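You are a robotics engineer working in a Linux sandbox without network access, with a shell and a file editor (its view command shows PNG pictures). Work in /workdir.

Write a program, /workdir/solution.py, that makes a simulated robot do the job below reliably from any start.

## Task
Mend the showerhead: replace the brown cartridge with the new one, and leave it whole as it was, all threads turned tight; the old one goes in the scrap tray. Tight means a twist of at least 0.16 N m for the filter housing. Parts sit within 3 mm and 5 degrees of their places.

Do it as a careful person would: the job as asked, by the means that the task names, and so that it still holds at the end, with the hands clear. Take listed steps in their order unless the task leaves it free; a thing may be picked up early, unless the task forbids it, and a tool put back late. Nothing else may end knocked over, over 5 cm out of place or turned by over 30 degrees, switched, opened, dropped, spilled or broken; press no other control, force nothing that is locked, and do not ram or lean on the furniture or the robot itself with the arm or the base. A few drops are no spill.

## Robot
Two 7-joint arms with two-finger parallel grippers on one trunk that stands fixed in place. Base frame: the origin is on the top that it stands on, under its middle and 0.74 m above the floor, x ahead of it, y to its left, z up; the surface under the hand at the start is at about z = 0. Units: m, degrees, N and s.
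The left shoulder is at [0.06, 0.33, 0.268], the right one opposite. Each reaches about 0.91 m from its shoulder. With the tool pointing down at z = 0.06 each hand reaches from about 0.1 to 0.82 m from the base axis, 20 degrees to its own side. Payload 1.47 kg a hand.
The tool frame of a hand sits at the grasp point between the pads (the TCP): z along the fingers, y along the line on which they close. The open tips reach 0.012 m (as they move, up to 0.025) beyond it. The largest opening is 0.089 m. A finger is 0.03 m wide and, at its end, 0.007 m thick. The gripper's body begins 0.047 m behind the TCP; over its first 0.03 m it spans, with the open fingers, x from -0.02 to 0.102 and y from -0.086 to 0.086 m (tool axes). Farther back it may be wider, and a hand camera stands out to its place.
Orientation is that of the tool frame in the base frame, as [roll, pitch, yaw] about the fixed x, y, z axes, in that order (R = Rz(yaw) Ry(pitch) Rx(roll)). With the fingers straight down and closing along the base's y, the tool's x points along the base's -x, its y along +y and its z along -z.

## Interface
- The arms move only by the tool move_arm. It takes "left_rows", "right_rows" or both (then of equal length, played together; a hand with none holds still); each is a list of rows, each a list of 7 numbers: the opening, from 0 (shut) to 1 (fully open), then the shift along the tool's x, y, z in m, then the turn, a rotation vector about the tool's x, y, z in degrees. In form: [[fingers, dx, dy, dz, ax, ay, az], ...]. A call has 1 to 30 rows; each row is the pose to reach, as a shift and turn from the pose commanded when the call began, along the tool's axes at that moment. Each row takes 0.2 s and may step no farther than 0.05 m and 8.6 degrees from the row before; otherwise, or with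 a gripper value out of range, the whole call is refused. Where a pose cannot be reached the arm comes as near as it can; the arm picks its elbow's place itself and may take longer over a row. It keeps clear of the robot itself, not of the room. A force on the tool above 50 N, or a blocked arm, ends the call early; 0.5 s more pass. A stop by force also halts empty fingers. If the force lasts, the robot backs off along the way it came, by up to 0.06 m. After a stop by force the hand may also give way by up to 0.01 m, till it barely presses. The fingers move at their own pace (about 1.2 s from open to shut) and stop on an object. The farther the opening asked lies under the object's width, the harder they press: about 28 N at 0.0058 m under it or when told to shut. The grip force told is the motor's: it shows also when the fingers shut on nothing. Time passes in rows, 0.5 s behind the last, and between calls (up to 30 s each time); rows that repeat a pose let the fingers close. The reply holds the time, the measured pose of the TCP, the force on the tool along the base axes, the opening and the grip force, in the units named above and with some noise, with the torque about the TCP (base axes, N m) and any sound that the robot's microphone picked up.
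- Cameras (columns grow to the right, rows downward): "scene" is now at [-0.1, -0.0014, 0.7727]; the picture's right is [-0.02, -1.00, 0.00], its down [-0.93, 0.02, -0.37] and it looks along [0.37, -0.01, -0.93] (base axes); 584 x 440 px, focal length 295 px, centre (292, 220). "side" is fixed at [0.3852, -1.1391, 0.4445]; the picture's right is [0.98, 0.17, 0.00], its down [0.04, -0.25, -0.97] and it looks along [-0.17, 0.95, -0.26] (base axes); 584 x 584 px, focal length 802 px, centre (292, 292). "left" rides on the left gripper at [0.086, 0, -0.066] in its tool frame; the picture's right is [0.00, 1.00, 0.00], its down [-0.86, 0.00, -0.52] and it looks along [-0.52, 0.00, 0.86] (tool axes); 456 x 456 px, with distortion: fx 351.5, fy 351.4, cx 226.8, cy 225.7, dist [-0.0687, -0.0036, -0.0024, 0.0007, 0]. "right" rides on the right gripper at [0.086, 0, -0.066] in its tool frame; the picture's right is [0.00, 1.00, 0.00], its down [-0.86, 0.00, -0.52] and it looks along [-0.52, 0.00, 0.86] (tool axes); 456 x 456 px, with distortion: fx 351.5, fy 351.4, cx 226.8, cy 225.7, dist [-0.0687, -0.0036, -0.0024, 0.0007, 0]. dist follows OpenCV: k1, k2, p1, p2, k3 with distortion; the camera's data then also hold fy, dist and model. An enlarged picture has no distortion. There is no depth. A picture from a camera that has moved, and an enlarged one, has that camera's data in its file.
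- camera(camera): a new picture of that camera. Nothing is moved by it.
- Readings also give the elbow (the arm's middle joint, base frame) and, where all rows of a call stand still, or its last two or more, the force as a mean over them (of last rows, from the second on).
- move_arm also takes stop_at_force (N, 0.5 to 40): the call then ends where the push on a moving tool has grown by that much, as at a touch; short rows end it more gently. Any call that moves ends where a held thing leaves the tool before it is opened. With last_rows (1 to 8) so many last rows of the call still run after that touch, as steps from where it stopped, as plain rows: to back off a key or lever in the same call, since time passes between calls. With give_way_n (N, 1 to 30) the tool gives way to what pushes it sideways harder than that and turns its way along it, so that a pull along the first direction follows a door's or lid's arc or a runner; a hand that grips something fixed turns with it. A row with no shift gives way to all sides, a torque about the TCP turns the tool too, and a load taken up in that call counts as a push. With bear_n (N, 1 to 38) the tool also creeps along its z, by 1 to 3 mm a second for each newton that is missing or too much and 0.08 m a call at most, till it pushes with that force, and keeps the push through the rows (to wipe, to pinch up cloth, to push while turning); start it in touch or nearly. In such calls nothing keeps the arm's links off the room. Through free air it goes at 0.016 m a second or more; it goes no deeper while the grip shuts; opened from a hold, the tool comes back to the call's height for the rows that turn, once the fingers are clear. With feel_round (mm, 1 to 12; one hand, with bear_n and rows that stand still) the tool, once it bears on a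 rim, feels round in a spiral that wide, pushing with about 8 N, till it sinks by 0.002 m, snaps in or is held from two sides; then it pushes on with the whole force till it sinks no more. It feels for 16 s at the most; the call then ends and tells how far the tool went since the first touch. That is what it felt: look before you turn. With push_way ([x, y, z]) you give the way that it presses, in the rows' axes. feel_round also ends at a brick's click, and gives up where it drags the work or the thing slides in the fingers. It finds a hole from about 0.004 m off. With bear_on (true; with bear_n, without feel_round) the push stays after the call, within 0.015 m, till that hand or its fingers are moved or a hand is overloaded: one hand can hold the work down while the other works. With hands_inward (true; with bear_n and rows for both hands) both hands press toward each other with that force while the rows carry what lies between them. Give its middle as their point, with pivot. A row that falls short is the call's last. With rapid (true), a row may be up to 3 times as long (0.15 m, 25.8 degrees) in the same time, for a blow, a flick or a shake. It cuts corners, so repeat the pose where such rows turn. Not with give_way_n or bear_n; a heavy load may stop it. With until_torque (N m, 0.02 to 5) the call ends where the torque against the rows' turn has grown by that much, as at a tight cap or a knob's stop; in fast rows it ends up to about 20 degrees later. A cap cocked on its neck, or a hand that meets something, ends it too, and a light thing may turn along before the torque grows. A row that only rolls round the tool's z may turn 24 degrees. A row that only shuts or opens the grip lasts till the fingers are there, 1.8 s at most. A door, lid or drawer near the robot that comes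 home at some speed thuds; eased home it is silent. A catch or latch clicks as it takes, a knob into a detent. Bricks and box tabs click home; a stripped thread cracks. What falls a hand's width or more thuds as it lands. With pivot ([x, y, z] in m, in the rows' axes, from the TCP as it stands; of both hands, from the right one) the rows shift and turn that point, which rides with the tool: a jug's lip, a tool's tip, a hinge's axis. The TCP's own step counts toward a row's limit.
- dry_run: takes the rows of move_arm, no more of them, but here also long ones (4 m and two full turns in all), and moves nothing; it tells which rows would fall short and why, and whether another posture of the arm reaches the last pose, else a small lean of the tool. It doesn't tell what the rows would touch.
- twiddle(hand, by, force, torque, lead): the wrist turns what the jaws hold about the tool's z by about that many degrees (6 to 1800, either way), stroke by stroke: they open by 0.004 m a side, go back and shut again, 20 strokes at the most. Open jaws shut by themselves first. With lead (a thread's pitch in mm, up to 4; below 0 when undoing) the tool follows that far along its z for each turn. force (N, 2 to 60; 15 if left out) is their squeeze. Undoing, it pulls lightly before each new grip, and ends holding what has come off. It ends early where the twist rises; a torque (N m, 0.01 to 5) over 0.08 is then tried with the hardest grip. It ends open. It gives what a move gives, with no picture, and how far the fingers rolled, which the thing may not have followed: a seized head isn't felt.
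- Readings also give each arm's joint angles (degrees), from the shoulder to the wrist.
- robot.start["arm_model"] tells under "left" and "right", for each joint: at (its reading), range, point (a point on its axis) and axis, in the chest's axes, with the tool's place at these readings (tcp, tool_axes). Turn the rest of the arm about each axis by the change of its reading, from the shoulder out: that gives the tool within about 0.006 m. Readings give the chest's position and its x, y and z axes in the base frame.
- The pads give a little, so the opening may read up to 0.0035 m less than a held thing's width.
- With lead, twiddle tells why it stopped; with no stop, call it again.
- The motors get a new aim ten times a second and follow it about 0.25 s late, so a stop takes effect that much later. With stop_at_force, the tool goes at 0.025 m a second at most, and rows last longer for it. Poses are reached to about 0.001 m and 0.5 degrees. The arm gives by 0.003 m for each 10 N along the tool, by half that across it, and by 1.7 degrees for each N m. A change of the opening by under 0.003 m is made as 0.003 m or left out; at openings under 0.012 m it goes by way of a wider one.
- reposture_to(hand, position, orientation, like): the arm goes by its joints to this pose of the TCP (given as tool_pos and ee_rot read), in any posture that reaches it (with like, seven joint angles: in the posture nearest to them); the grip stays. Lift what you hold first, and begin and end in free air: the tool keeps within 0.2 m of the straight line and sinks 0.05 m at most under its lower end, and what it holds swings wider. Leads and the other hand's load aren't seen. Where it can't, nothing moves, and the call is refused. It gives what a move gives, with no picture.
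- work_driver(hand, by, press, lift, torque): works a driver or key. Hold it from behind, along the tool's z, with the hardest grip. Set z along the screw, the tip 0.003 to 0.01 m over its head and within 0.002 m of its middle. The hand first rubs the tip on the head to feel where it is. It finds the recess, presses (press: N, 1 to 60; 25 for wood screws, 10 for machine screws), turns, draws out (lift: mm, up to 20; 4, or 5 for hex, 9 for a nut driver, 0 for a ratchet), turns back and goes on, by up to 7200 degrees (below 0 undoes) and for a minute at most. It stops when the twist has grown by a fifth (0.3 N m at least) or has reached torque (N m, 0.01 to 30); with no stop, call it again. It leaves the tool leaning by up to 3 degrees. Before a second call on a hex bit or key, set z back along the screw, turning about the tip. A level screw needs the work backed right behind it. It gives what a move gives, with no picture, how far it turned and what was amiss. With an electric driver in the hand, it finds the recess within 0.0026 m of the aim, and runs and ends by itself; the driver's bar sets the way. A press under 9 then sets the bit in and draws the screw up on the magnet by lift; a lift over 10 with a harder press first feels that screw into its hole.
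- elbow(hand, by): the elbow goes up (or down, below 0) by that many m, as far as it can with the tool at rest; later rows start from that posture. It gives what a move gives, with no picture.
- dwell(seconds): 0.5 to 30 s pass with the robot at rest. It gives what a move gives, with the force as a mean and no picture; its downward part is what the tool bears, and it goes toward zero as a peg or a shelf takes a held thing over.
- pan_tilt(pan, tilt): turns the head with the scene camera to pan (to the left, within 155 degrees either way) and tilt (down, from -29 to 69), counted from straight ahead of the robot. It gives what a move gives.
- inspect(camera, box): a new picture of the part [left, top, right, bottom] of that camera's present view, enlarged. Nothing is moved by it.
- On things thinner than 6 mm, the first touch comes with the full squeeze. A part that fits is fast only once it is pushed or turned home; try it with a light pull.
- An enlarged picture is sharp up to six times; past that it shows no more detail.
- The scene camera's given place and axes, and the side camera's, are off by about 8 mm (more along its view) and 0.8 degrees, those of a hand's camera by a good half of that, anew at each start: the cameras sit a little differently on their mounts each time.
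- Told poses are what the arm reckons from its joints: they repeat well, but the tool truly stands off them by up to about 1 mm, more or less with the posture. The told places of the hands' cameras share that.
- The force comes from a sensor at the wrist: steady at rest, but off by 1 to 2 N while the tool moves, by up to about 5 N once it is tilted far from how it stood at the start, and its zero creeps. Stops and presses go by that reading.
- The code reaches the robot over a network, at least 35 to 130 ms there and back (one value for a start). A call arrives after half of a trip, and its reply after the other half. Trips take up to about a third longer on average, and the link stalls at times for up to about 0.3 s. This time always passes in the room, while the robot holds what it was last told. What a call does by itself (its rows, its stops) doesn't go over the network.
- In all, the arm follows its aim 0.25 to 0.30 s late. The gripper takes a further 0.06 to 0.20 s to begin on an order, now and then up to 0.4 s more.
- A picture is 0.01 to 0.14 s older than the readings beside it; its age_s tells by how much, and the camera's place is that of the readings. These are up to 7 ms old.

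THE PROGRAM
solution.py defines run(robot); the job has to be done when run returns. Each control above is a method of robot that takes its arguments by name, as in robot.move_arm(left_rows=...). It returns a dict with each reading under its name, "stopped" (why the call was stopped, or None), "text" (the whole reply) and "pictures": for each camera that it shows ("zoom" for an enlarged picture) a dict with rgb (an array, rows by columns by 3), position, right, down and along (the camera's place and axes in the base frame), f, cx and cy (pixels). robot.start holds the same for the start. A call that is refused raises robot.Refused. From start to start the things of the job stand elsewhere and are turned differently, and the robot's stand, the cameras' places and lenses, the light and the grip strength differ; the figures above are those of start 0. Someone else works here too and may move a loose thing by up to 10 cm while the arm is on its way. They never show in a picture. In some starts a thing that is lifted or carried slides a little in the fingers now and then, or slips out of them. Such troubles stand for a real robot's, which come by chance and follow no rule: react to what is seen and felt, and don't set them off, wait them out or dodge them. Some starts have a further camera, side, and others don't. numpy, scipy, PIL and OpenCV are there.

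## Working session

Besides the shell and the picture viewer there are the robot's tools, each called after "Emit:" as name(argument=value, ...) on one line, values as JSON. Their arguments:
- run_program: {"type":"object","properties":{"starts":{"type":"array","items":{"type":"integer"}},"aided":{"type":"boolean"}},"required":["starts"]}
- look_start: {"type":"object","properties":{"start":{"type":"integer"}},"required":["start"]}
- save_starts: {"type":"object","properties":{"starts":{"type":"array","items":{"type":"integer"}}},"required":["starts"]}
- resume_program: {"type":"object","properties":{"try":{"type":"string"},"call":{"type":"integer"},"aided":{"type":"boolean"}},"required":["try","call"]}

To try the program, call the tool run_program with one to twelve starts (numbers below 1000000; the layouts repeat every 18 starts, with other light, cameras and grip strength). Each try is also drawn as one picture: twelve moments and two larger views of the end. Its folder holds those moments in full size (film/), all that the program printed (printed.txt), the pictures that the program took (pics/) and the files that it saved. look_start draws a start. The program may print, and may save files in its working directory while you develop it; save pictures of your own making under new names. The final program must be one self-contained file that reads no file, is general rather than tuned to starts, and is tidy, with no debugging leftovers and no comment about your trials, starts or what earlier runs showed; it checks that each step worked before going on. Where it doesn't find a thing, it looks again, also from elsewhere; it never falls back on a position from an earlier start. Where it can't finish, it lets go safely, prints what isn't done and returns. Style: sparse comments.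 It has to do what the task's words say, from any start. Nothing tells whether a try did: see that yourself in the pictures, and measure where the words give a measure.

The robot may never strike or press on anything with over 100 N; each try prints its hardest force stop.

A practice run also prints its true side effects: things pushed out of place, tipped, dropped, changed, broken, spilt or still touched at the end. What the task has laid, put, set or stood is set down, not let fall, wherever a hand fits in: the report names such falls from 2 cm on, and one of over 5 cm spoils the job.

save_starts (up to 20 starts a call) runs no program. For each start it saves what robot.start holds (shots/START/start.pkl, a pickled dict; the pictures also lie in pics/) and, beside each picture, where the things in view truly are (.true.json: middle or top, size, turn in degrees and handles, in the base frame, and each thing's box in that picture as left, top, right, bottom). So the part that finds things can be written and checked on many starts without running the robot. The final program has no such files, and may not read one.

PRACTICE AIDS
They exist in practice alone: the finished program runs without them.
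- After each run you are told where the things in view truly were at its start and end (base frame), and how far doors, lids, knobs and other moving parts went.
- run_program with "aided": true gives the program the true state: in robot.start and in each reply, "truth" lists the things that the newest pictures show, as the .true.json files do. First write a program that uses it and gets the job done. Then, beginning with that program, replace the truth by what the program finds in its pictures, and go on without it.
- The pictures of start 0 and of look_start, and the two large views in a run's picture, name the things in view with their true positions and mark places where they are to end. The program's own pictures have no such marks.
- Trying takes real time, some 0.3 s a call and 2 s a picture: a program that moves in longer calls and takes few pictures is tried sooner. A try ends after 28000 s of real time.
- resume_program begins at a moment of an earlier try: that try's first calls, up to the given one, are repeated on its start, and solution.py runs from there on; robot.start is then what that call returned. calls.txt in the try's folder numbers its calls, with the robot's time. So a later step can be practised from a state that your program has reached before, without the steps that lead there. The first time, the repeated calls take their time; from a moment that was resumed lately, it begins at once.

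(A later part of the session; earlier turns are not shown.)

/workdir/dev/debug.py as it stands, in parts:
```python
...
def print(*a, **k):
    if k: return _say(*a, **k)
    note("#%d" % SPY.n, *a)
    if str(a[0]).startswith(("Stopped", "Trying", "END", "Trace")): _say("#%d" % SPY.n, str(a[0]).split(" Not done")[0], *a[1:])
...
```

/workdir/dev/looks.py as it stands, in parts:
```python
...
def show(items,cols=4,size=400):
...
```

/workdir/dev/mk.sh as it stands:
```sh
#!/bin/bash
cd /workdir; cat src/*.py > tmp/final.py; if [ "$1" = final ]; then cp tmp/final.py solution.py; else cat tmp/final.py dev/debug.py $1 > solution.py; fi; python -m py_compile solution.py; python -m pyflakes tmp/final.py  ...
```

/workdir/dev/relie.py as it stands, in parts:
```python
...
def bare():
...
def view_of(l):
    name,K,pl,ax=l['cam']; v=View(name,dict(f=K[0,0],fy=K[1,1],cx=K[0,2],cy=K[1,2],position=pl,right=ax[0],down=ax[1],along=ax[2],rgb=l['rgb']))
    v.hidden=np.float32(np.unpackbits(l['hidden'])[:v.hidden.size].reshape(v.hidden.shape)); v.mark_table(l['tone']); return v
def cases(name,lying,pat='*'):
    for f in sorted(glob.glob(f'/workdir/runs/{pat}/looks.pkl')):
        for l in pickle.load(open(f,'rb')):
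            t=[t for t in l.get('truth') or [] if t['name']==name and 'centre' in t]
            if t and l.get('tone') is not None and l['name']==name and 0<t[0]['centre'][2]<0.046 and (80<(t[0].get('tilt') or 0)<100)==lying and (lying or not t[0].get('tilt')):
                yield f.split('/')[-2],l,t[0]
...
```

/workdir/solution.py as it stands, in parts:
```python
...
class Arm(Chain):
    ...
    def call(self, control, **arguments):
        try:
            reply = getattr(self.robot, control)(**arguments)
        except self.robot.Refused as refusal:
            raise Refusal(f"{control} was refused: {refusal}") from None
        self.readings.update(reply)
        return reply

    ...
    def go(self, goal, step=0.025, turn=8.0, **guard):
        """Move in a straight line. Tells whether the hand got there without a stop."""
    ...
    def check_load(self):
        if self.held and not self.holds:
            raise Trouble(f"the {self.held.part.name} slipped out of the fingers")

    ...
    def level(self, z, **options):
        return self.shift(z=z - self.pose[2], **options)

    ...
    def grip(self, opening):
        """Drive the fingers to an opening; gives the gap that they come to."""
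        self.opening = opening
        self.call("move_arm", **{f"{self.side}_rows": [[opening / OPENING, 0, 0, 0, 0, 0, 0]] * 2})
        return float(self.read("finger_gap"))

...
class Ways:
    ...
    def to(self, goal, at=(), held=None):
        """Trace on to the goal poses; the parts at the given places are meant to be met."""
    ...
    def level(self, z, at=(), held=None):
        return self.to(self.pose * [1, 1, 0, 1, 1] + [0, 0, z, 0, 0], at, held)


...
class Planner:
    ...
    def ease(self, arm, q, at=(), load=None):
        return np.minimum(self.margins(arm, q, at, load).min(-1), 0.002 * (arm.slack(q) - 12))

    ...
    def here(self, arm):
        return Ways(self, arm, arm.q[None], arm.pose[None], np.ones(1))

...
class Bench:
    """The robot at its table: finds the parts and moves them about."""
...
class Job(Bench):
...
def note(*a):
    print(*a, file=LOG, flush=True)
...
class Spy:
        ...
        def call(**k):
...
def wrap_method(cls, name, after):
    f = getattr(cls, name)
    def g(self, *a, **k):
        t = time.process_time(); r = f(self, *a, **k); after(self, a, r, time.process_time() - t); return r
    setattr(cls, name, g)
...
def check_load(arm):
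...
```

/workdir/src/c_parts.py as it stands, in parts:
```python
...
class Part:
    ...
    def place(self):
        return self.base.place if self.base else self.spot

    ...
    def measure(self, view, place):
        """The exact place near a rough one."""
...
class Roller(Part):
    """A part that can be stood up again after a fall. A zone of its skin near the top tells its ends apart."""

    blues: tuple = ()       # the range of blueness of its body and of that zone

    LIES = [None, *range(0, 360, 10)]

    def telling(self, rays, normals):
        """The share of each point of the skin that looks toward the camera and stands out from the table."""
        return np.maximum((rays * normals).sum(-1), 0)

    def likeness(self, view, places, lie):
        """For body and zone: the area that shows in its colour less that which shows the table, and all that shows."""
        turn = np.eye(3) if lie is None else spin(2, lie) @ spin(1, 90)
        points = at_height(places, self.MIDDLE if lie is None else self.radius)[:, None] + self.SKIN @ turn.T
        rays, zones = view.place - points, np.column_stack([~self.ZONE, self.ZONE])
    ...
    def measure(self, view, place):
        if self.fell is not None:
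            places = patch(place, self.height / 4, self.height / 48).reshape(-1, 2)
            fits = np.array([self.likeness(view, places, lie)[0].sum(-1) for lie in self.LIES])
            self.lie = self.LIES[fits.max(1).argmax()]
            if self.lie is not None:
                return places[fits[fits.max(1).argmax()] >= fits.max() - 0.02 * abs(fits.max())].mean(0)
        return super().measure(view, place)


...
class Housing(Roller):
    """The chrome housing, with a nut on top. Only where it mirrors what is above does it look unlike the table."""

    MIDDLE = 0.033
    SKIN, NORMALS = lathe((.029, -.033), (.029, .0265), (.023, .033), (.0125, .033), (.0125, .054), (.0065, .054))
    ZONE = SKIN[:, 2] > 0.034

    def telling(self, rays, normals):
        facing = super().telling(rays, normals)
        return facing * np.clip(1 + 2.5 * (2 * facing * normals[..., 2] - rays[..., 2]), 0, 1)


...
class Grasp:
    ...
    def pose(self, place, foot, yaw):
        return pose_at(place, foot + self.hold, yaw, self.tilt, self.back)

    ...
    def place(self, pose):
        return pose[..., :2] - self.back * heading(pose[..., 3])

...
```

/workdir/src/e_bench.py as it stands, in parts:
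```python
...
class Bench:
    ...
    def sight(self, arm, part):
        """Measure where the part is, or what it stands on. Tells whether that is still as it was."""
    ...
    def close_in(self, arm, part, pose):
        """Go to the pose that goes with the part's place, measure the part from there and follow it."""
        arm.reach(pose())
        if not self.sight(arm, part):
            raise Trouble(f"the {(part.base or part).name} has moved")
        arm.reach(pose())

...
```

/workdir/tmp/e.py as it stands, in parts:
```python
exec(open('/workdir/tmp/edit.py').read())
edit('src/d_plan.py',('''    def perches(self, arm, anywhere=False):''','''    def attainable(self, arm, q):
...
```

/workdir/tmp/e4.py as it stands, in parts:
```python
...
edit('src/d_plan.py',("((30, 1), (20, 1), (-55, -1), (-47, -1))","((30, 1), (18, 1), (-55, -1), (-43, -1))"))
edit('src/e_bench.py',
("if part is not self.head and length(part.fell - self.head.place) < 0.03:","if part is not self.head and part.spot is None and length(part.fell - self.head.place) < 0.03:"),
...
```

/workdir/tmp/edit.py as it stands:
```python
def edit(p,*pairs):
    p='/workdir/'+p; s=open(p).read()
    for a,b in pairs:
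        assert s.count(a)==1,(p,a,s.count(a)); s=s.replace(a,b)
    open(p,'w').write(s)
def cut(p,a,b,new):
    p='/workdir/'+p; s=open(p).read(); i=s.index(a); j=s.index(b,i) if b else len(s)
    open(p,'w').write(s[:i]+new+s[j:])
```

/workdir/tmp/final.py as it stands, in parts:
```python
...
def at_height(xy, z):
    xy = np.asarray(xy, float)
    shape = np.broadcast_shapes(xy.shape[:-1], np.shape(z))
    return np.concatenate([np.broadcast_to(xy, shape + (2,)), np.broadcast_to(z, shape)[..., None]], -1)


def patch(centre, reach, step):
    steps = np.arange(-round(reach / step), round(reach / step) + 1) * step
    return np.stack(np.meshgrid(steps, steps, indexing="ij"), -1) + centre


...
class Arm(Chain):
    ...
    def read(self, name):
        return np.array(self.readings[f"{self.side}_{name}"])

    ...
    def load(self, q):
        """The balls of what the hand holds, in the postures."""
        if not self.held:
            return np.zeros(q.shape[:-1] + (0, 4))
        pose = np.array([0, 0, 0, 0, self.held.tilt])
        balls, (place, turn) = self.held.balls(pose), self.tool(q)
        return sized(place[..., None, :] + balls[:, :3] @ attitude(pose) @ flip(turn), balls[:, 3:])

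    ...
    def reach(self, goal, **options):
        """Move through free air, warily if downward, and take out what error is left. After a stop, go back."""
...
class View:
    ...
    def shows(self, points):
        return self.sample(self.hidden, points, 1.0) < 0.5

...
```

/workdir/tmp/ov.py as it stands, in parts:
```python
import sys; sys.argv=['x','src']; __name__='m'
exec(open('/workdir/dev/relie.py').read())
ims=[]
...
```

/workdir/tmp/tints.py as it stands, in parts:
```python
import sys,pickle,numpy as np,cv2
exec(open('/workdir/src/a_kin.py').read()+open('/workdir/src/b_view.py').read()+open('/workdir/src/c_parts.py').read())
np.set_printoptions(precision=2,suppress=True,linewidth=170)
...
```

```bash
cd /workdir && python - <<'E'
exec(open('tmp/edit.py').read())
edit('src/c_parts.py',
("            self.lie = self.LIES[fits.max(1).argmax()]\n            if self.lie is not None:\n                return places[fits[fits.max(1).argmax()] >= fits.max() - 0.02 * abs(fits.max())].mean(0)",
 "            fits[0] *= self.UPRIGHT\n            best = fits.max(1).argmax()\n            self.lie = self.LIES[best]\n            if self.lie is not None:\n                return places[fits[best] >= fits.max() - 0.02 * abs(fits.max())].mean(0)"),
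("    LIES = [None, *range(0, 360, 10)]\n","    LIES = [None, *range(0, 360, 10)]\n    UPRIGHT = 1.0           # how much better a lying pose has to fit\n"),
("    MIDDLE = 0.033\n","    MIDDLE, UPRIGHT = 0.033, 1.18\n"))
E
export OMP_NUM_THREADS=1 OPENBLAS_NUM_THREADS=1
(for s in bak/src_050 src; do n=$(basename $s); python dev/relie.py $s 'new cartridge' lying 1 tmp/nl_$n.pkl; python dev/relie.py $s 'new cartridge' upright 8 tmp/nu_$n.pkl; done) > tmp/a.txt 2>&1 &
(for s in bak/src_050 src; do n=$(basename $s); python dev/relie.py $s 'brown cartridge' lying 1 tmp/bl_$n.pkl; python dev/relie.py $s 'brown cartridge' upright 4 tmp/bu_$n.pkl; done;  python dev/relie.py src 'filter housing' upright 3 tmp/hu.pkl) > tmp/b.txt 2>&1; wait; cat tmp/a.txt tmp/b.txt
python - <<'E'
import pickle,numpy as np
for k in ('nl','bl','nu','bu'):
    a,b=(pickle.load(open(f'/workdir/tmp/{k}_{n}.pkl','rb')) for n in ('src_050','src'))
    print(k,len(a))
    for x,y in zip(a,b):
        X,Y=x.split(),y.split()
        if X[2]!=Y[2] or X[2]=='lie' and (abs((int(X[3])-int(Y[3])+180)%360-180)>20 or abs(int(Y[7]))>abs(int(X[7]))+3): print('  ',x,'->',*Y[2:])
    for z in (a,b):
        e=np.array([[int(x.split()[5]),int(x.split()[7])] for x in z if ' lie ' in x]); 
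        if len(e): print('  median err',np.median(abs(e),0))
print([o for o in pickle.load(open('/workdir/tmp/hu.pkl','rb')) if 'UP' not in o or int(o.split()[-1])>4])
E
```

```text
76 0 miss 1 up
40 0 miss 40 up
76 0 miss 1 up
40 0 miss 40 up
13 0 miss 0 up
33 0 miss 33 up
13 0 miss 0 up
33 0 miss 33 up
79 0 miss 79 up
nl 76
  median err [1. 1.]
  median err [2. 1.]
bl 13
  median err [1. 1.]
  median err [1. 1.]
nu 40
bu 33
['start7#391 z0.18 UP 17', 'start0#439 z0.18 UP 6', 'start11#375 z0.18 UP 6', 'start4#411 z0.19 UP 8', 'start20#515 z0.17 UP 19', 'start33#503 z0.18 UP 8', 'start112#458 z0.18 UP 16']
```

```bash
cd /workdir && python - <<'E'
exec(open('tmp/edit.py').read())
edit('src/c_parts.py',
("""            self.lie = self.LIES[best]
            if self.lie is not None:
                return places[fits[best] >= fits.max() - 0.02 * abs(fits.max())].mean(0)
        return super().measure(view, place)""",
"""            self.lie, place = self.LIES[best], places[fits[best] >= fits.max() - 0.02 * abs(fits.max())].mean(0)
        return super().measure(view, place) if self.lie is None else place"""))
E
export OMP_NUM_THREADS=1 OPENBLAS_NUM_THREADS=1
(python dev/relie.py src 'new cartridge' upright 8 tmp/nu_src.pkl; python dev/relie.py src 'brown cartridge' upright 4 tmp/bu_src.pkl;  python dev/relie.py src 'filter housing' lying 1 tmp/hl.pkl) > tmp/a.txt 2>&1 &
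python dev/relie.py src 'filter housing' upright 3 tmp/hu.pkl > tmp/b.txt 2>&1; wait; cat tmp/a.txt tmp/b.txt
python - <<'E'
import pickle
for k in ('hu','nu_src','nu_src_050','bu_src','bu_src_050'): print(k,[o for o in pickle.load(open(f'/workdir/tmp/{k}.pkl','rb')) if 'UP' not in o or int(o.split()[-1])>4])
E
cat > dev/toppleh.py <<'E'

# ---- practice only: lay the housing on its side, to exercise the recovery
import os
RNG = np.random.default_rng(os.getpid() + int(time.time()))
PLAN = [1]
_set_down = Bench.set_down
def set_down(self, arm, where):
    part = arm.held.part
    if part is self.housing and PLAN and part.fell is None:
        PLAN.pop()
        for tilt, z, dyaw in itertools.product(RNG.permutation([-55, 48]), (0.09, 0.12), RNG.permutation([0, 30, -30, 60, -60])):
            goal = arm.pose * [1, 1, 0, 1, 0] + [0, 0, z, dyaw, tilt]
            if self.planner.here(arm).to(goal[None], (), arm.held):
                arm.go(goal); arm.level(0.069, step=0.005, stop_at_force=3); break
        note("#%d DROPPED" % SPY.n, part.name, arm.pose)
        arm.grip(0.085); arm.call("dwell", seconds=3)
        arm.check_load()
    return _set_down(self, arm, where)
Bench.set_down = set_down
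wrap_method(Planner, "pickup", lambda s, a, r, t: note("#%d pickup" % SPY.n, a[0].lie, r and (r.arm.side, r.held.tilt, "ease %.3f" % r.ease[0]), "%.1fs" % t))
_take = Bench.take
def take(arm, held, grasp):
    _take(arm, held, grasp)
    if held.part.lie is not None: note("#%d took lying" % SPY.n, held.tilt, held.width, held.back, arm.read("finger_gap"))
Bench.take = staticmethod(take)
_steps = Job.steps
Job.steps = lambda job: _steps(job)[:2] + _steps(job)[7:8]
E
dev/mk.sh dev/toppleh.py; tail -3 solution.py
```

```text
40 0 miss 40 up
33 0 miss 33 up
25 0 miss 0 up
79 0 miss 79 up
hu []
nu_src []
nu_src_050 []
bu_src []
bu_src_050 []
1872 tmp/final.py
Bench.take = staticmethod(take)
_steps = Job.steps
Job.steps = lambda job: _steps(job)[:2] + _steps(job)[7:8]
```

Emit:
run_program(starts=[1,3,10,13,16,7], aided=true)

```text
start 1: the program ran to its end; ended at 468 s after 313 calls; force stops 0; side effects: none; picture: runs/051_start1/film.png
truly, at the start (base frame, m): spray head middle [0.159, -0.202, 0.028], turned -75.0 degrees; new cartridge middle [0.246, -0.527, 0.027], turned -54.0 degrees; filter housing middle [0.159, -0.202, 0.088], turned -75.0 degrees; scrap tray top [0.171, 0.067, 0.004], turned -119.0 degrees; pen pot middle [0.365, 0.03, 0.05], turned -97.0 degrees; leaflet middle [0.475, -0.295, 0.133], turned -95.0 degrees; scrap tray middle [0.171, 0.067, 0.011], turned -119.0 degrees
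truly, at the end (base frame, m): spray head middle [0.25, -0.108, 0.028], turned -50.0 degrees; new cartridge middle [0.246, -0.527, 0.027], turned -54.0 degrees; vitamin cartridge middle [0.249, -0.108, 0.084], turned -50.0 degrees; strainer middle [0.249, -0.108, 0.098], turned -50.0 degrees; filter housing middle [0.25, -0.108, 0.097], turned -69.0 degrees; brown cartridge middle [0.25, -0.108, 0.051], turned -50.0 degrees; scrap tray top [0.171, 0.067, 0.004], turned -119.0 degrees; pen pot middle [0.365, 0.03, 0.05], turned -97.0 degrees; scrap tray middle [0.171, 0.067, 0.011], turned -119.0 degrees; leaflet middle [0.475, -0.295, 0.133], turned -95.0 degrees
#184 Trying again: the filter housing slipped out of the fingers.
#217 Trying again: the filter housing slipped out of the fingers.

start 3: the program ran to its end; ended at 379 s after 256 calls; force stops 0; side effects: none; picture: runs/051_start3/film.png
truly, at the start (base frame, m): spray head middle [0.109, -0.151, 0.028], turned -122.0 degrees; new cartridge middle [0.254, -0.403, 0.027], turned 122.0 degrees; filter housing middle [0.109, -0.151, 0.088], turned -122.0 degrees; scrap tray top [0.211, 0.051, 0.004], turned -57.0 degrees; pen pot middle [0.365, 0.03, 0.05], turned -97.0 degrees; leaflet middle [0.469, -0.258, 0.133], turned -96.0 degrees; scrap tray middle [0.211, 0.051, 0.011], turned -57.0 degrees
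truly, at the end (base frame, m): spray head middle [0.107, -0.15, 0.028], turned -101.0 degrees; new cartridge middle [0.254, -0.403, 0.027], turned 122.0 degrees; vitamin cartridge middle [0.108, -0.15, 0.084], turned -100.0 degrees; strainer middle [0.108, -0.15, 0.098], turned -100.0 degrees; filter housing middle [0.107, -0.15, 0.097], turned -71.0 degrees; brown cartridge middle [0.107, -0.15, 0.051], turned -101.0 degrees; scrap tray top [0.211, 0.051, 0.004], turned -57.0 degrees; scrap tray middle [0.211, 0.051, 0.011], turned -57.0 degrees; pen pot middle [0.365, 0.03, 0.05], turned -97.0 degrees; leaflet middle [0.469, -0.258, 0.133], turned -96.0 degrees; face tissues box middle [0.585, -0.83, 0.06], turned -81.0 degrees
#158 Trying again: the filter housing slipped out of the fingers.

start 10: the program ran to its end; ended at 450 s after 281 calls; force stops 0; side effects: none; picture: runs/051_start10/film.png
truly, at the start (base frame, m): spray head middle [0.187, 0.247, 0.028], turned -71.0 degrees; new cartridge middle [0.276, 0.002, 0.027], turned -178.0 degrees; filter housing middle [0.187, 0.247, 0.088], turned -71.0 degrees; scrap tray top [0.21, 0.478, 0.004], turned -102.0 degrees; pen pot middle [0.365, 0.53, 0.05], turned -97.0 degrees; leaflet middle [0.475, 0.18, 0.133], turned -82.0 degrees; scrap tray middle [0.21, 0.478, 0.011], turned -102.0 degrees
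truly, at the end (base frame, m): spray head middle [0.159, 0.1, 0.028], turned -74.0 degrees; new cartridge middle [0.276, 0.002, 0.027], turned -178.0 degrees; strainer middle [0.159, 0.1, 0.098], turned -74.0 degrees; filter housing middle [0.159, 0.1, 0.097], turned 13.0 degrees; scrap tray top [0.21, 0.478, 0.004], turned -102.0 degrees; leaflet middle [0.475, 0.18, 0.133], turned -82.0 degrees
#189 Trying again: the filter housing slipped out of the fingers.

start 13: the program ran to its end; ended at 768 s after 575 calls; force stops 0; side effects: none; picture: runs/051_start13/film.png
truly, at the start (base frame, m): spray head middle [0.195, -0.346, 0.028], turned -107.0 degrees; new cartridge middle [0.2, -0.459, 0.027], turned -6.0 degrees; filter housing middle [0.195, -0.346, 0.088], turned -107.0 degrees; scrap tray top [0.136, -0.121, 0.004], turned 12.0 degrees; pen pot middle [0.365, 0.03, 0.05], turned -97.0 degrees; leaflet middle [0.459, -0.3, 0.133], turned -107.0 degrees
truly, at the end (base frame, m): spray head middle [0.19, 0.161, 0.028], turned 2.0 degrees; new cartridge middle [0.2, -0.459, 0.027], turned -6.0 degrees; vitamin cartridge middle [0.19, 0.161, 0.084], turned 2.0 degrees; strainer middle [0.19, 0.161, 0.098], turned 2.0 degrees; filter housing middle [0.039, 0.164, 0.029], turned -95.0 degrees; brown cartridge middle [0.19, 0.161, 0.051], turned 2.0 degrees; scrap tray top [0.136, -0.121, 0.004], turned 12.0 degrees; scrap tray middle [0.136, -0.121, 0.011], turned 12.0 degrees; pen pot middle [0.365, 0.03, 0.05], turned -97.0 degrees
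#264 Trying again: the filter housing slipped out of the fingers.
#288 Trying again: the filter housing has moved.
#330 Trying again: no hand can get at the filter housing.
#366 Trying again: no hand can get at the filter housing.
#397 Trying again: no hand can get at the filter housing.
#434 Trying again: no hand can get at the filter housing.
#463 Trying again: no hand can get at the filter housing.
#499 Trying again: no hand can get at the filter housing.
#536 Trying again: no hand can get at the filter housing.
#567 Stopped: no hand can get at the filter housing.

start 16: the program ran to its end; ended at 408 s after 249 calls; force stops 0; side effects: none; picture: runs/051_start16/film.png
truly, at the start (base frame, m): spray head middle [0.214, 0.213, 0.028], turned -123.0 degrees; new cartridge middle [0.158, -0.033, 0.027], turned -68.0 degrees; filter housing middle [0.214, 0.213, 0.088], turned -123.0 degrees; pen pot middle [0.365, 0.53, 0.05], turned -97.0 degrees; leaflet middle [0.461, 0.244, 0.133], turned -91.0 degrees; scrap tray middle [0.181, 0.484, 0.011], turned -65.0 degrees; pen pot middle [0.585, 0.83, 0.05], turned -99.0 degrees
truly, at the end (base frame, m): spray head middle [0.213, 0.214, 0.028], turned -112.0 degrees; new cartridge middle [0.158, -0.033, 0.027], turned -68.0 degrees; vitamin cartridge middle [0.213, 0.214, 0.084], turned -111.0 degrees; strainer middle [0.213, 0.214, 0.098], turned -111.0 degrees; filter housing middle [0.213, 0.214, 0.097], turned -10.0 degrees; brown cartridge middle [0.213, 0.214, 0.051], turned -112.0 degrees; scrap tray top [0.181, 0.484, 0.004], turned -65.0 degrees; leaflet middle [0.461, 0.244, 0.133], turned -91.0 degrees; scrap tray middle [0.181, 0.484, 0.011], turned -65.0 degrees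; pen pot middle [0.365, 0.53, 0.05], turned -97.0 degrees
#147 Trying again: the filter housing slipped out of the fingers.

start 7: the program ran to its end; ended at 478 s after 352 calls; force stops 0; side effects: none; picture: runs/051_start7/film.png
truly, at the start (base frame, m): spray head middle [0.128, 0.04, 0.028], turned 108.0 degrees; new cartridge middle [0.046, 0.152, 0.027], turned -88.0 degrees; filter housing middle [0.128, 0.04, 0.088], turned 108.0 degrees; scrap tray top [0.079, -0.189, 0.004], turned 87.0 degrees
truly, at the end (base frame, m): spray head middle [0.128, 0.038, 0.028], turned 119.0 degrees; new cartridge middle [0.046, 0.152, 0.027], turned -88.0 degrees; vitamin cartridge middle [0.128, 0.038, 0.084], turned 119.0 degrees; strainer middle [0.127, 0.038, 0.098], turned 119.0 degrees; filter housing middle [0.224, -0.065, 0.029], turned -65.0 degrees; brown cartridge middle [0.128, 0.038, 0.051], turned 119.0 degrees; scrap tray top [0.079, -0.189, 0.004], turned 87.0 degrees; scrap tray middle [0.079, -0.189, 0.011], turned 87.0 degrees
#174 Trying again: the filter housing slipped out of the fingers.
#196 Trying again: the filter housing has moved.
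#215 Trying again: the filter housing has moved.
#233 Trying again: the filter housing has moved.
#252 Trying again: the filter housing has moved.
#271 Trying again: the filter housing has moved.
#291 Trying again: the filter housing has moved.
#309 Trying again: the filter housing has moved.
#327 Trying again: the filter housing has moved.
#346 Stopped: the filter housing has moved.
```

```bash
cd /workdir && for n in 7 13 1; do echo == $n; awk '/DROPPED/{p=1} p' runs/051_start$n/log.txt | grep -v "route\|scene \[" | cut -c1-170 | head -$([ $n = 1 ] && echo 24 || echo 17); done; for n in 3 10 16; do echo == $n; grep "took lying\|land.*housing" runs/051_start$n/log.txt | cut -c1-150; done
python - <<'E'
import pickle,sys
sys.path.insert(0,'/workdir/dev'); from looks import show
it=[]
for run,a in (('051_start7',174),('051_start13',264)):
    it+=[(run,l['n']) for l in pickle.load(open(f'/workdir/runs/{run}/looks.pkl','rb')) if l['n']>a][1:5]
show(it,4,340)
E
```

```text
== 7
#170 DROPPED filter housing [  0.2201  -0.0802   0.069   24.1993 -55.    ]
#172 SLIP left filter housing hand [  0.2201  -0.0802   0.069   24.1993 -55.    ] gap 0.0851 t 246.7
      left [('filter housing', [0.224, -0.065, 0.029], 90, None)]
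#174 Trying again: the filter housing slipped out of the fingers.
#182 locate filter housing left [ 0.2346 -0.0617] err [10.6  3.3] z 0.512 90 lie 200 2.0s
#182 pickup 200 ('left', 15, 'ease 0.033') 0.2s
#187 begin left [   0.1985   -0.0903    0.1898 -142.0294   15.0005] dq 2.0 ease 0.033 None
#188 locate filter housing left [ 0.2305 -0.0646] err [6.5 0.4] z 0.231 90 lie 200 1.6s
#192 locate filter housing left None err None z 0.154 90 lie 200 0.1s
#196 locate filter housing left [ 0.2346 -0.0618] err [10.6  3.2] z 0.512 90 lie 200 1.8s
#196 Trying again: the filter housing has moved.
#200 pickup 200 ('left', 15, 'ease 0.033') 0.2s
#207 begin left [   0.1982   -0.0907    0.1903 -142.0797   15.4002] dq 2.0 ease 0.033 None
#208 locate filter housing left [ 0.2305 -0.0647] err [6.5 0.3] z 0.231 90 lie 200 1.6s
#211 locate filter housing left None err None z 0.154 90 lie 200 0.1s
#215 locate filter housing left [ 0.2346 -0.0613] err [10.6  3.7] z 0.513 90 lie 200 1.9s
#215 Trying again: the filter housing has moved.
== 13
#260 DROPPED filter housing [  0.0405   0.1598   0.0713 174.1454 -54.9004]
#262 SLIP right filter housing hand [  0.0405   0.1598   0.0713 174.1454 -54.9004] gap 0.0853 t 410.5
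      right [('filter housing', [0.039, 0.164, 0.029], 90, None)]
#264 Trying again: the filter housing slipped out of the fingers.
#272 locate filter housing right None err None z 0.471 90 lie None 0.6s
#274 locate filter housing right [0.0285 0.1648] err [-10.5   0.8] z 0.467 90 lie 350 3.0s
#274 pickup 350 ('right', 15, 'ease 0.026') 0.2s
#283 begin right [  0.0693   0.1428   0.1902 -27.7224  15.0002] dq 3.0 ease 0.026 None
#284 locate filter housing right [0.0286 0.1626] err [-10.4  -1.4] z 0.236 90 lie 0 1.7s
#288 locate filter housing right [0.0857 0.2328] err [46.7 68.8] z 0.158 90 lie None 1.6s
#288 Trying again: the filter housing has moved.
#292 transfer filter housing ('right', array([0.25, 0.31]), 'tilt', 30, '', 'ease 0.006', array([291., 291., 291., 290., 288., 288., 288.]), array([0.19 , 0.058, 0.123, 0
#295 begin right [  0.1096   0.1711   0.19   -68.85    30.    ] dq 1.0 ease 0.006 None
#296 locate filter housing right [0.0772 0.2589] err [38.2 94.9] z 0.207 90 lie 30 1.5s
#296 pickup 30 None 0.1s
#304 pickup 30 None 0.1s
#306 pickup 30 None 0.1s
== 1
#180 DROPPED filter housing [   0.2498   -0.2901    0.069  -101.899   -55.    ]
#182 SLIP left filter housing hand [   0.2498   -0.2901    0.069  -101.899   -55.    ] gap 0.0852 t 288.4
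      left [('filter housing', [0.258, -0.294, 0.029], 90, None)]
#184 Trying again: the filter housing slipped out of the fingers.
#193 locate filter housing right [ 0.2556 -0.3027] err [-2.4 -8.7] z 0.502 90 lie 80 2.0s
#193 pickup 80 ('left', 15, 'ease 0.024') 0.3s
#205 begin left [ 0.259  -0.2561  0.1897 86.     14.9   ] dq 3.0 ease 0.024 None
#206 locate filter housing left [ 0.2574 -0.3034] err [-0.6 -9.4] z 0.234 90 lie 80 2.1s
#210 locate filter housing left [ 0.2574 -0.3034] err [-0.6 -9.4] z 0.158 90 lie 80 2.0s
#213 took lying 15 0.0575 0.012 0.0576
  #215 move_arm ['stopped in row 7 (left hand): the held thing left the tool; the commanded pose is now the measured one']
#215 SLIP left filter housing hand [ 0.2602 -0.2604  0.1783 86.4521 15.1001] gap 0.0512 t 336.7
      left [('strainer', [0.251, -0.108, 0.098], 0, None), ('filter housing', [0.266, -0.322, 0.031], 95, None)]
#217 Trying again: the filter housing slipped out of the fingers.
#225 locate filter housing right None err None z 0.502 90 lie None 0.7s
#228 locate filter housing left [ 0.2721 -0.3404] err [ 1.1 -7.4] z 0.404 90 lie 90 2.5s
#228 pickup 90 ('left', -43, 'ease 0.032') 0.3s
#235 begin left [  0.2381  -0.2357   0.1903 -71.8318 -43.    ] dq 1.0 ease 0.032 None
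#236 locate filter housing left [ 0.2715 -0.3413] err [ 0.5 -8.3] z 0.299 90 lie 90 1.8s
#239 locate filter housing left [ 0.2719 -0.3413] err [ 0.9 -8.3] z 0.221 90 lie 90 1.6s
#244 took lying -43 0.0575 -0.012 0.0564
#247 transfer filter housing ('left', array([ 0.25, -0.29]), 'tilt', np.int64(35), 'swing', 'ease 0.025', array([-72.]), array([0.1902])) 0.1s
#251 begin left [ 0.2512 -0.2882  0.19   59.9571 34.8   ] dq 3.0 ease 0.025 None
#258 land left filter housing z 0.0450 d 13.0 [-0.3  1.2  4. ]
== 3
#200 land left filter housing z 0.0550 d -0.4 [-0.1  0.5  3.6]
#235 land left filter housing z 0.1085 d 0.2 [2.2 1.8 3.3]
== 10
#217 took lying -43 0.0575 -0.012 0.0577
#238 land right filter housing z 0.0450 d 4.3 [-0.3 -0.3  3.7]
#272 land right filter housing z 0.1085 d -0.2 [-2.8 -1.5  4.1]
== 16
#200 land left filter housing z 0.0550 d 0.4 [0.4 0.2 3.3]
#239 land left filter housing z 0.1085 d 0.9 [-0.8  1.   3.8]
```

View /workdir/tmp/v.png

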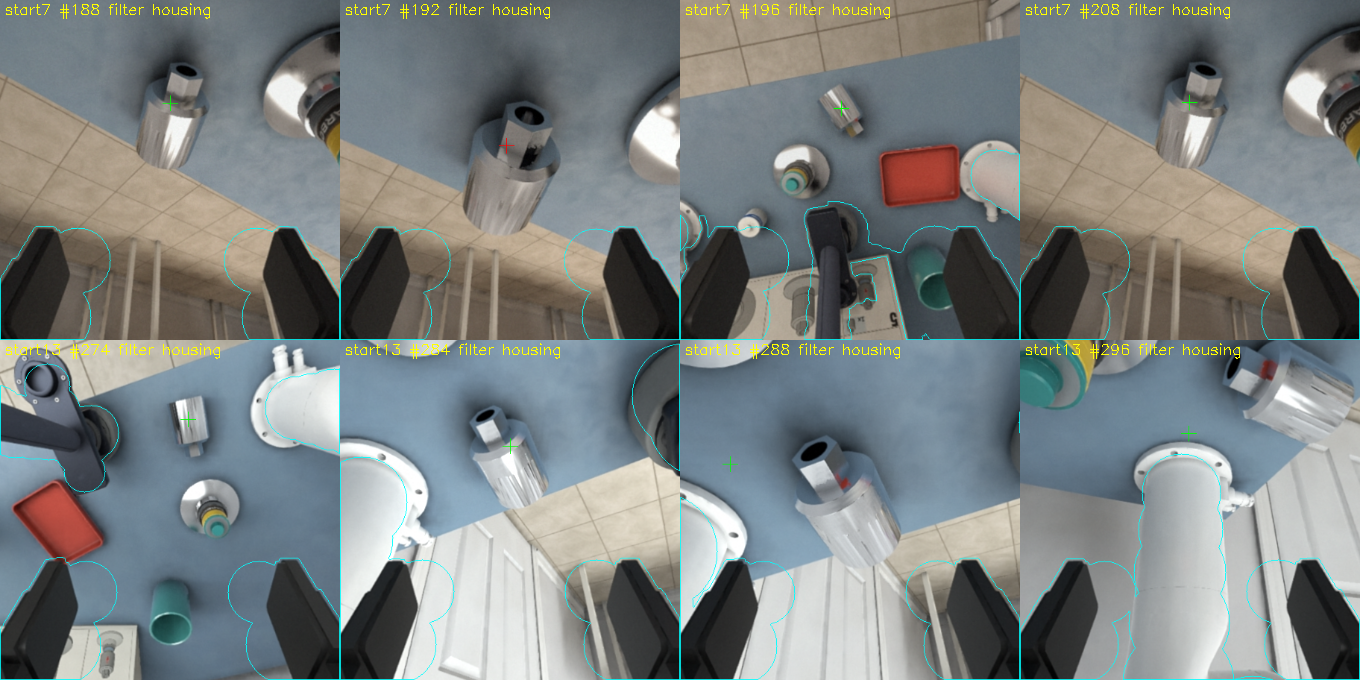

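```bash
cd /workdir && python dev/relie.py src 'filter housing' lying | tr ';' '\n' | grep -v "start208" | awk '{k=$1; sub(/#.*/,"",k); c[k]++; if(c[k]<=9) printf "%s;",$0}'; echo; python - <<'E'
import pickle,numpy as np
z=pickle.load(open('/workdir/tmp/nl_src.pkl','rb'))+pickle.load(open('/workdir/tmp/bl_src.pkl','rb'))
e=np.array([[float(x.split()[1][1:]),int(x.split()[5]),int(x.split()[7])] for x in z if ' lie ' in x])
for a,b in ((0,0.19),(0.19,0.32),(0.32,1)):
    m=(e[:,0]>a)&(e[:,0]<=b); print(a,b,m.sum(),np.percentile(abs(e[m,1:]),[50,90,100],axis=0).T)
E
```

```text
 start1#193 z0.50 lie 80 al -9 ac 1; start1#206 z0.23 lie 80 al -9 ac -1; start1#210 z0.16 lie 80 al -4 ac -1; start1#225 z0.50 lie 90 al -7 ac -1; start1#228 z0.40 lie 90 al -8 ac -3; start1#236 z0.30 lie 90 al -8 ac -1; start1#239 z0.22 lie 90 al -10 ac -1; start10#202 z0.45 lie 0 al -12 ac 0; start10#210 z0.30 lie 0 al -11 ac -0; start10#212 z0.22 lie 0 al -11 ac -1; start13#272 z0.47 lie 350 al -10 ac -3; start13#274 z0.47 lie 0 al -9 ac -2; start13#284 z0.24 lie 0 al -11 ac -1; start13#288 z0.16 UP 83; start13#296 z0.21 lie 0 al -5 ac 0; start7#182 z0.51 lie 200 al -12 ac 0; start7#188 z0.23 lie 200 al -2 ac 2; start7#192 z0.15 MISS; start7#196 z0.51 lie 200 al -11 ac 1; start7#208 z0.23 lie 200 al -2 ac 2; start7#211 z0.15 MISS; start7#215 z0.51 lie 200 al -11 ac 0; start7#226 z0.23 lie 200 al -3 ac 3; start7#229 z0.15 MISS;1.6s;
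0 0.19 23 [[2.  3.8 5. ]
 [0.  1.  2. ]]
0.19 0.32 38 [[1.  4.  5. ]
 [0.5 2.  2. ]]
0.32 1 27 [[1. 3. 5.]
 [1. 2. 2.]]
```

```bash
cd /workdir && python - <<'E'
exec(open('tmp/edit.py').read())
edit('src/e_bench.py',
('''        """Go to the pose that goes with the part's place, measure the part from there and follow it."""
        arm.reach(pose())
        if not self.sight(arm, part):''','''        """Go to the pose that goes with the part's place; measure an upright part from there and follow it."""
        arm.reach(pose())
        if part.lie is None and not self.sight(arm, part):'''))
E
cat > tmp/sc.py <<'E'
import sys; K=int(sys.argv[1]); sys.argv=['x','src']; __name__='m'
exec(open('/workdir/dev/relie.py').read())
for lying in (True,False):
  out=[]
  for run,l,t in list(cases('filter housing',lying))[K::2]:
    b=bare(); part=b.housing; c=np.array(t['centre'][:2]); v=view_of(l)
    if not v.shows(at_height(c,0.04)): continue
    places=patch(c,0.024,0.003).reshape(-1,2); f=np.array([part.likeness(v,places,lie)[0].sum(-1) for lie in part.LIES])
    out.append((round(f[1:].max()/f[0].max(),2),'%s#%d z%.2f'%(run[4:],l['n'],v.place[2])))
  out.sort(reverse=not lying); print(lying,len(out),[(float(a),b) for a,b in out[:7]])
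E
export OMP_NUM_THREADS=1 OPENBLAS_NUM_THREADS=1; python tmp/sc.py 0 & python tmp/sc.py 1; wait
```

```text
True 35 [(1.22, 'start7#211 z0.15'), (1.22, 'start7#323 z0.15'), (1.23, 'start7#287 z0.15'), (1.27, 'start7#248 z0.15'), (1.32, 'start7#264 z0.23'), (1.34, 'start1#239 z0.22'), (1.34, 'start208#544 z0.25')]
False 126 [(1.13, 'start16#156 z0.49'), (1.02, 'start121#446 z0.18'), (0.97, 'start33#501 z0.26'), (0.95, 'start45#383 z0.18'), (0.93, 'start152#727 z0.18'), (0.91, 'start7#391 z0.18'), (0.91, 'start17#453 z0.18')]
True 33 [(1.21, 'start7#267 z0.15'), (1.22, 'start7#229 z0.15'), (1.23, 'start7#342 z0.15'), (1.24, 'start7#192 z0.15'), (1.26, 'start7#305 z0.15'), (1.29, 'start13#274 z0.47'), (1.31, 'start1#206 z0.23')]
False 127 [(1.04, 'start33#495 z0.26'), (1.04, 'start121#444 z0.25'), (0.99, 'start33#503 z0.18'), (0.95, 'start27#379 z0.18'), (0.94, 'start145#463 z0.18'), (0.93, 'start0#439 z0.18'), (0.92, 'start43#440 z0.18')]
```

```bash
cd /workdir && grep -n "part.lie is None and not self.sight" src/e_bench.py && dev/mk.sh dev/toppleh.py && tail -1 solution.py && awk 'length>120' src/*.py | wc -l
```

```text
200:        if part.lie is None and not self.sight(arm, part):
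1872 tmp/final.py
Job.steps = lambda job: _steps(job)[:2] + _steps(job)[7:8]
0
```

Emit:
run_program(starts=[7,13,2,9,15], aided=true)

```text
start 7: the program ran to its end; ended at 366 s after 266 calls; force stops 0; side effects: none; picture: runs/052_start7/film.png
truly, at the start (base frame, m): spray head middle [0.128, 0.04, 0.028], turned 108.0 degrees; new cartridge middle [0.046, 0.152, 0.027], turned -88.0 degrees; filter housing middle [0.128, 0.04, 0.088], turned 108.0 degrees; scrap tray top [0.079, -0.189, 0.004], turned 87.0 degrees
truly, at the end (base frame, m): spray head middle [0.129, 0.039, 0.028], turned 119.0 degrees; new cartridge middle [0.046, 0.152, 0.027], turned -88.0 degrees; vitamin cartridge middle [0.128, 0.039, 0.084], turned 119.0 degrees; strainer middle [0.129, 0.038, 0.098], turned 119.0 degrees; filter housing middle [0.129, 0.039, 0.097], turned -130.0 degrees; brown cartridge middle [0.129, 0.039, 0.051], turned 119.0 degrees; scrap tray top [0.079, -0.189, 0.004], turned 87.0 degrees; scrap tray middle [0.079, -0.189, 0.011], turned 87.0 degrees; leaflet middle [-0.184, 0.104, 0.133], turned 91.0 degrees; pen pot middle [-0.115, -0.18, 0.05], turned 83.0 degrees
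#175 Trying again: the filter housing slipped out of the fingers.

start 13: the program ran to its end; ended at 476 s after 322 calls; force stops 0; side effects: none; picture: runs/052_start13/film.png
truly, at the start (base frame, m): spray head middle [0.195, -0.346, 0.028], turned -107.0 degrees; new cartridge middle [0.2, -0.459, 0.027], turned -6.0 degrees; filter housing middle [0.195, -0.346, 0.088], turned -107.0 degrees; scrap tray top [0.136, -0.121, 0.004], turned 12.0 degrees; pen pot middle [0.365, 0.03, 0.05], turned -97.0 degrees; leaflet middle [0.459, -0.3, 0.133], turned -107.0 degrees
truly, at the end (base frame, m): spray head middle [0.248, 0.129, 0.028], turned -57.0 degrees; new cartridge middle [0.2, -0.459, 0.027], turned -6.0 degrees; vitamin cartridge middle [0.248, 0.129, 0.084], turned -57.0 degrees; strainer middle [0.248, 0.13, 0.098], turned -57.0 degrees; filter housing middle [0.248, 0.129, 0.097], turned -20.0 degrees; brown cartridge middle [0.248, 0.129, 0.051], turned -57.0 degrees; scrap tray top [0.136, -0.121, 0.004], turned 12.0 degrees; pen pot middle [0.365, 0.03, 0.05], turned -97.0 degrees; scrap tray middle [0.136, -0.121, 0.011], turned 12.0 degrees; leaflet middle [0.459, -0.3, 0.133], turned -107.0 degrees
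#235 Trying again: the filter housing slipped out of the fingers.

start 2: the program ran to its end; ended at 471 s after 304 calls; force stops 0; side effects: none; picture: runs/052_start2/film.png
truly, at the start (base frame, m): spray head middle [0.155, 0.225, 0.028], turned -91.0 degrees; new cartridge middle [0.247, 0.025, 0.027], turned -167.0 degrees; filter housing middle [0.155, 0.225, 0.088], turned -91.0 degrees; scrap tray top [0.226, 0.478, 0.004], turned -87.0 degrees; leaflet middle [0.418, 0.227, 0.133], turned -89.0 degrees; pen pot middle [0.365, 0.53, 0.05], turned -97.0 degrees; scrap tray middle [0.226, 0.478, 0.011], turned -87.0 degrees
truly, at the end (base frame, m): spray head middle [0.22, -0.14, 0.028], turned -13.0 degrees; new cartridge middle [0.247, 0.025, 0.027], turned -167.0 degrees; vitamin cartridge middle [0.22, -0.14, 0.084], turned -13.0 degrees; strainer middle [0.22, -0.14, 0.098], turned -13.0 degrees; filter housing middle [0.22, -0.14, 0.097], turned 139.0 degrees; brown cartridge middle [0.22, -0.14, 0.051], turned -13.0 degrees; scrap tray top [0.226, 0.478, 0.004], turned -87.0 degrees; face tissues box middle [0.585, -0.33, 0.06], turned -81.0 degrees; leaflet middle [0.418, 0.227, 0.133], turned -89.0 degrees
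#191 Trying again: the filter housing slipped out of the fingers.

start 9: the program ran to its end; ended at 1109 s after 801 calls; force stops 0; side effects: none; picture: runs/052_start9/film.png
truly, at the start (base frame, m): spray head middle [0.157, -0.002, 0.028], turned 125.0 degrees; new cartridge middle [0.073, 0.169, 0.027], turned 23.0 degrees; filter housing middle [0.157, -0.002, 0.088], turned 125.0 degrees; scrap tray top [0.034, -0.188, 0.004], turned 90.0 degrees
truly, at the end (base frame, m): spray head middle [0.158, -0.001, 0.028], turned 138.0 degrees; new cartridge middle [0.073, 0.169, 0.027], turned 23.0 degrees; vitamin cartridge middle [0.158, -0.001, 0.084], turned 138.0 degrees; strainer middle [0.158, -0.001, 0.098], turned 138.0 degrees; filter housing middle [0.235, -0.124, 0.028], turned -127.0 degrees; brown cartridge middle [0.158, -0.001, 0.051], turned 138.0 degrees; scrap tray top [0.034, -0.188, 0.004], turned 90.0 degrees; scrap tray middle [0.034, -0.188, 0.011], turned 90.0 degrees; pen pot middle [-0.115, -0.28, 0.05], turned 83.0 degrees
#148 Trying again: the filter housing slipped out of the fingers.
#219 Trying again: the hand did not get over the filter housing.
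#293 Trying again: the hand did not get over the filter housing.
#365 Trying again: the hand did not get over the filter housing.
#440 Trying again: the hand did not get over the filter housing.
#517 Trying again: the hand did not get over the filter housing.
#584 Trying again: the hand did not get over the filter housing.
#654 Trying again: the hand did not get over the filter housing.
#726 Trying again: the hand did not get over the filter housing.
#795 Stopped: the hand did not get over the filter housing.

start 15: the program ran to its end; ended at 461 s after 285 calls; force stops 0; side effects: none; picture: runs/052_start15/film.png
truly, at the start (base frame, m): spray head middle [0.169, 0.213, 0.028], turned -11.0 degrees; new cartridge middle [0.177, -0.042, 0.027], turned 136.0 degrees; filter housing middle [0.169, 0.213, 0.088], turned -11.0 degrees; scrap tray top [0.103, 0.554, 0.004], turned -59.0 degrees; leaflet middle [0.398, 0.243, 0.133], turned -80.0 degrees; pen pot middle [0.365, 0.53, 0.05], turned -97.0 degrees
truly, at the end (base frame, m): spray head middle [0.311, -0.11, 0.028], turned -12.0 degrees; new cartridge middle [0.177, -0.042, 0.027], turned 136.0 degrees; vitamin cartridge middle [0.311, -0.11, 0.084], turned -12.0 degrees; strainer middle [0.311, -0.111, 0.098], turned -13.0 degrees; filter housing middle [0.311, -0.11, 0.097], turned 52.0 degrees; brown cartridge middle [0.31, -0.11, 0.051], turned -12.0 degrees; scrap tray top [0.103, 0.554, 0.004], turned -59.0 degrees; face tissues box middle [0.585, -0.33, 0.06], turned -81.0 degrees; leaflet middle [0.398, 0.243, 0.133], turned -80.0 degrees
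#188 Trying again: the filter housing slipped out of the fingers.
```

```bash
cd /workdir; awk '/DROPPED/{p=1} p' runs/052_start9/log.txt | grep -v "route\|scene \[" | cut -c1-150 | head -20; for n in 7 13 2 15; do grep "took lying" runs/052_start$n/log.txt | cut -c1-100; done
python - <<'E'
import pickle,sys
sys.path.insert(0,'/workdir/dev'); from looks import show
run='052_start9'
show([(run,l['n']) for l in pickle.load(open(f'/workdir/runs/{run}/looks.pkl','rb')) if l['n']>148][:4],4,340)
E
```

```text
#144 DROPPED filter housing [  0.2203  -0.1394   0.069  -35.9997 -55.    ]
#146 SLIP left filter housing hand [  0.2203  -0.1394   0.069  -35.9997 -55.    ] gap 0.0853 t 241.4
      left [('filter housing', [0.235, -0.124, 0.028], 90, None)]
#148 Trying again: the filter housing slipped out of the fingers.
#156 locate filter housing left [ 0.2448 -0.1299] err [ 9.8 -5.9] z 0.475 90 lie 150 1.9s
#156 pickup 150 ('left', 15, 'ease 0.047') 0.2s
#166 begin left [   0.2006   -0.1152    0.1902 -198.0259   15.    ] dq 2.0 ease 0.047 None
#167 locate filter housing left None err None z 0.234 90 lie 150 0.1s
#170 locate filter housing left [ 0.2419 -0.1292] err [ 6.9 -5.2] z 0.415 90 lie 150 1.9s
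#170 pickup 150 ('left', 15, 'ease 0.047') 0.2s
#176 begin left [   0.1983   -0.1152    0.1908 -197.9787   15.2002] dq 4.0 ease 0.047 None
#177 locate filter housing left None err None z 0.234 90 lie 150 0.1s
#179 OFF left 16 [65.7, -3.0, -8.6, 107.2, 23.8, 82.1, -107.2] [  49.   -3.    7.  107.   25.   83. -108.]
#180 locate filter housing left [ 0.243 -0.13 ] err [ 8. -6.] z 0.415 90 lie 150 1.9s
#180 pickup 150 ('left', 15, 'ease 0.047') 0.2s
#185 begin left [   0.1995   -0.1157    0.1903 -198.0521   15.1001] dq 6.0 ease 0.047 None
#186 locate filter housing left None err None z 0.233 90 lie 150 0.1s
#188 OFF left 17 [66.1, -2.8, -9.1, 106.9, 23.7, 82.3, -107.4] [  49.   -3.    7.  107.   25.   83. -108.]
#189 locate filter housing left [ 0.2419 -0.1314] err [ 6.9 -7.4] z 0.415 90 lie 140 1.8s
#189 pickup 140 ('left', 15, 'ease 0.028') 0.2s
#198 took lying 15 0.0575 0.012 0.0605
#254 took lying 30 0.0575 0.012 0.0564
#218 took lying 15 0.0575 0.012 0.0565
#215 took lying 15 0.0575 0.012 0.0568
```

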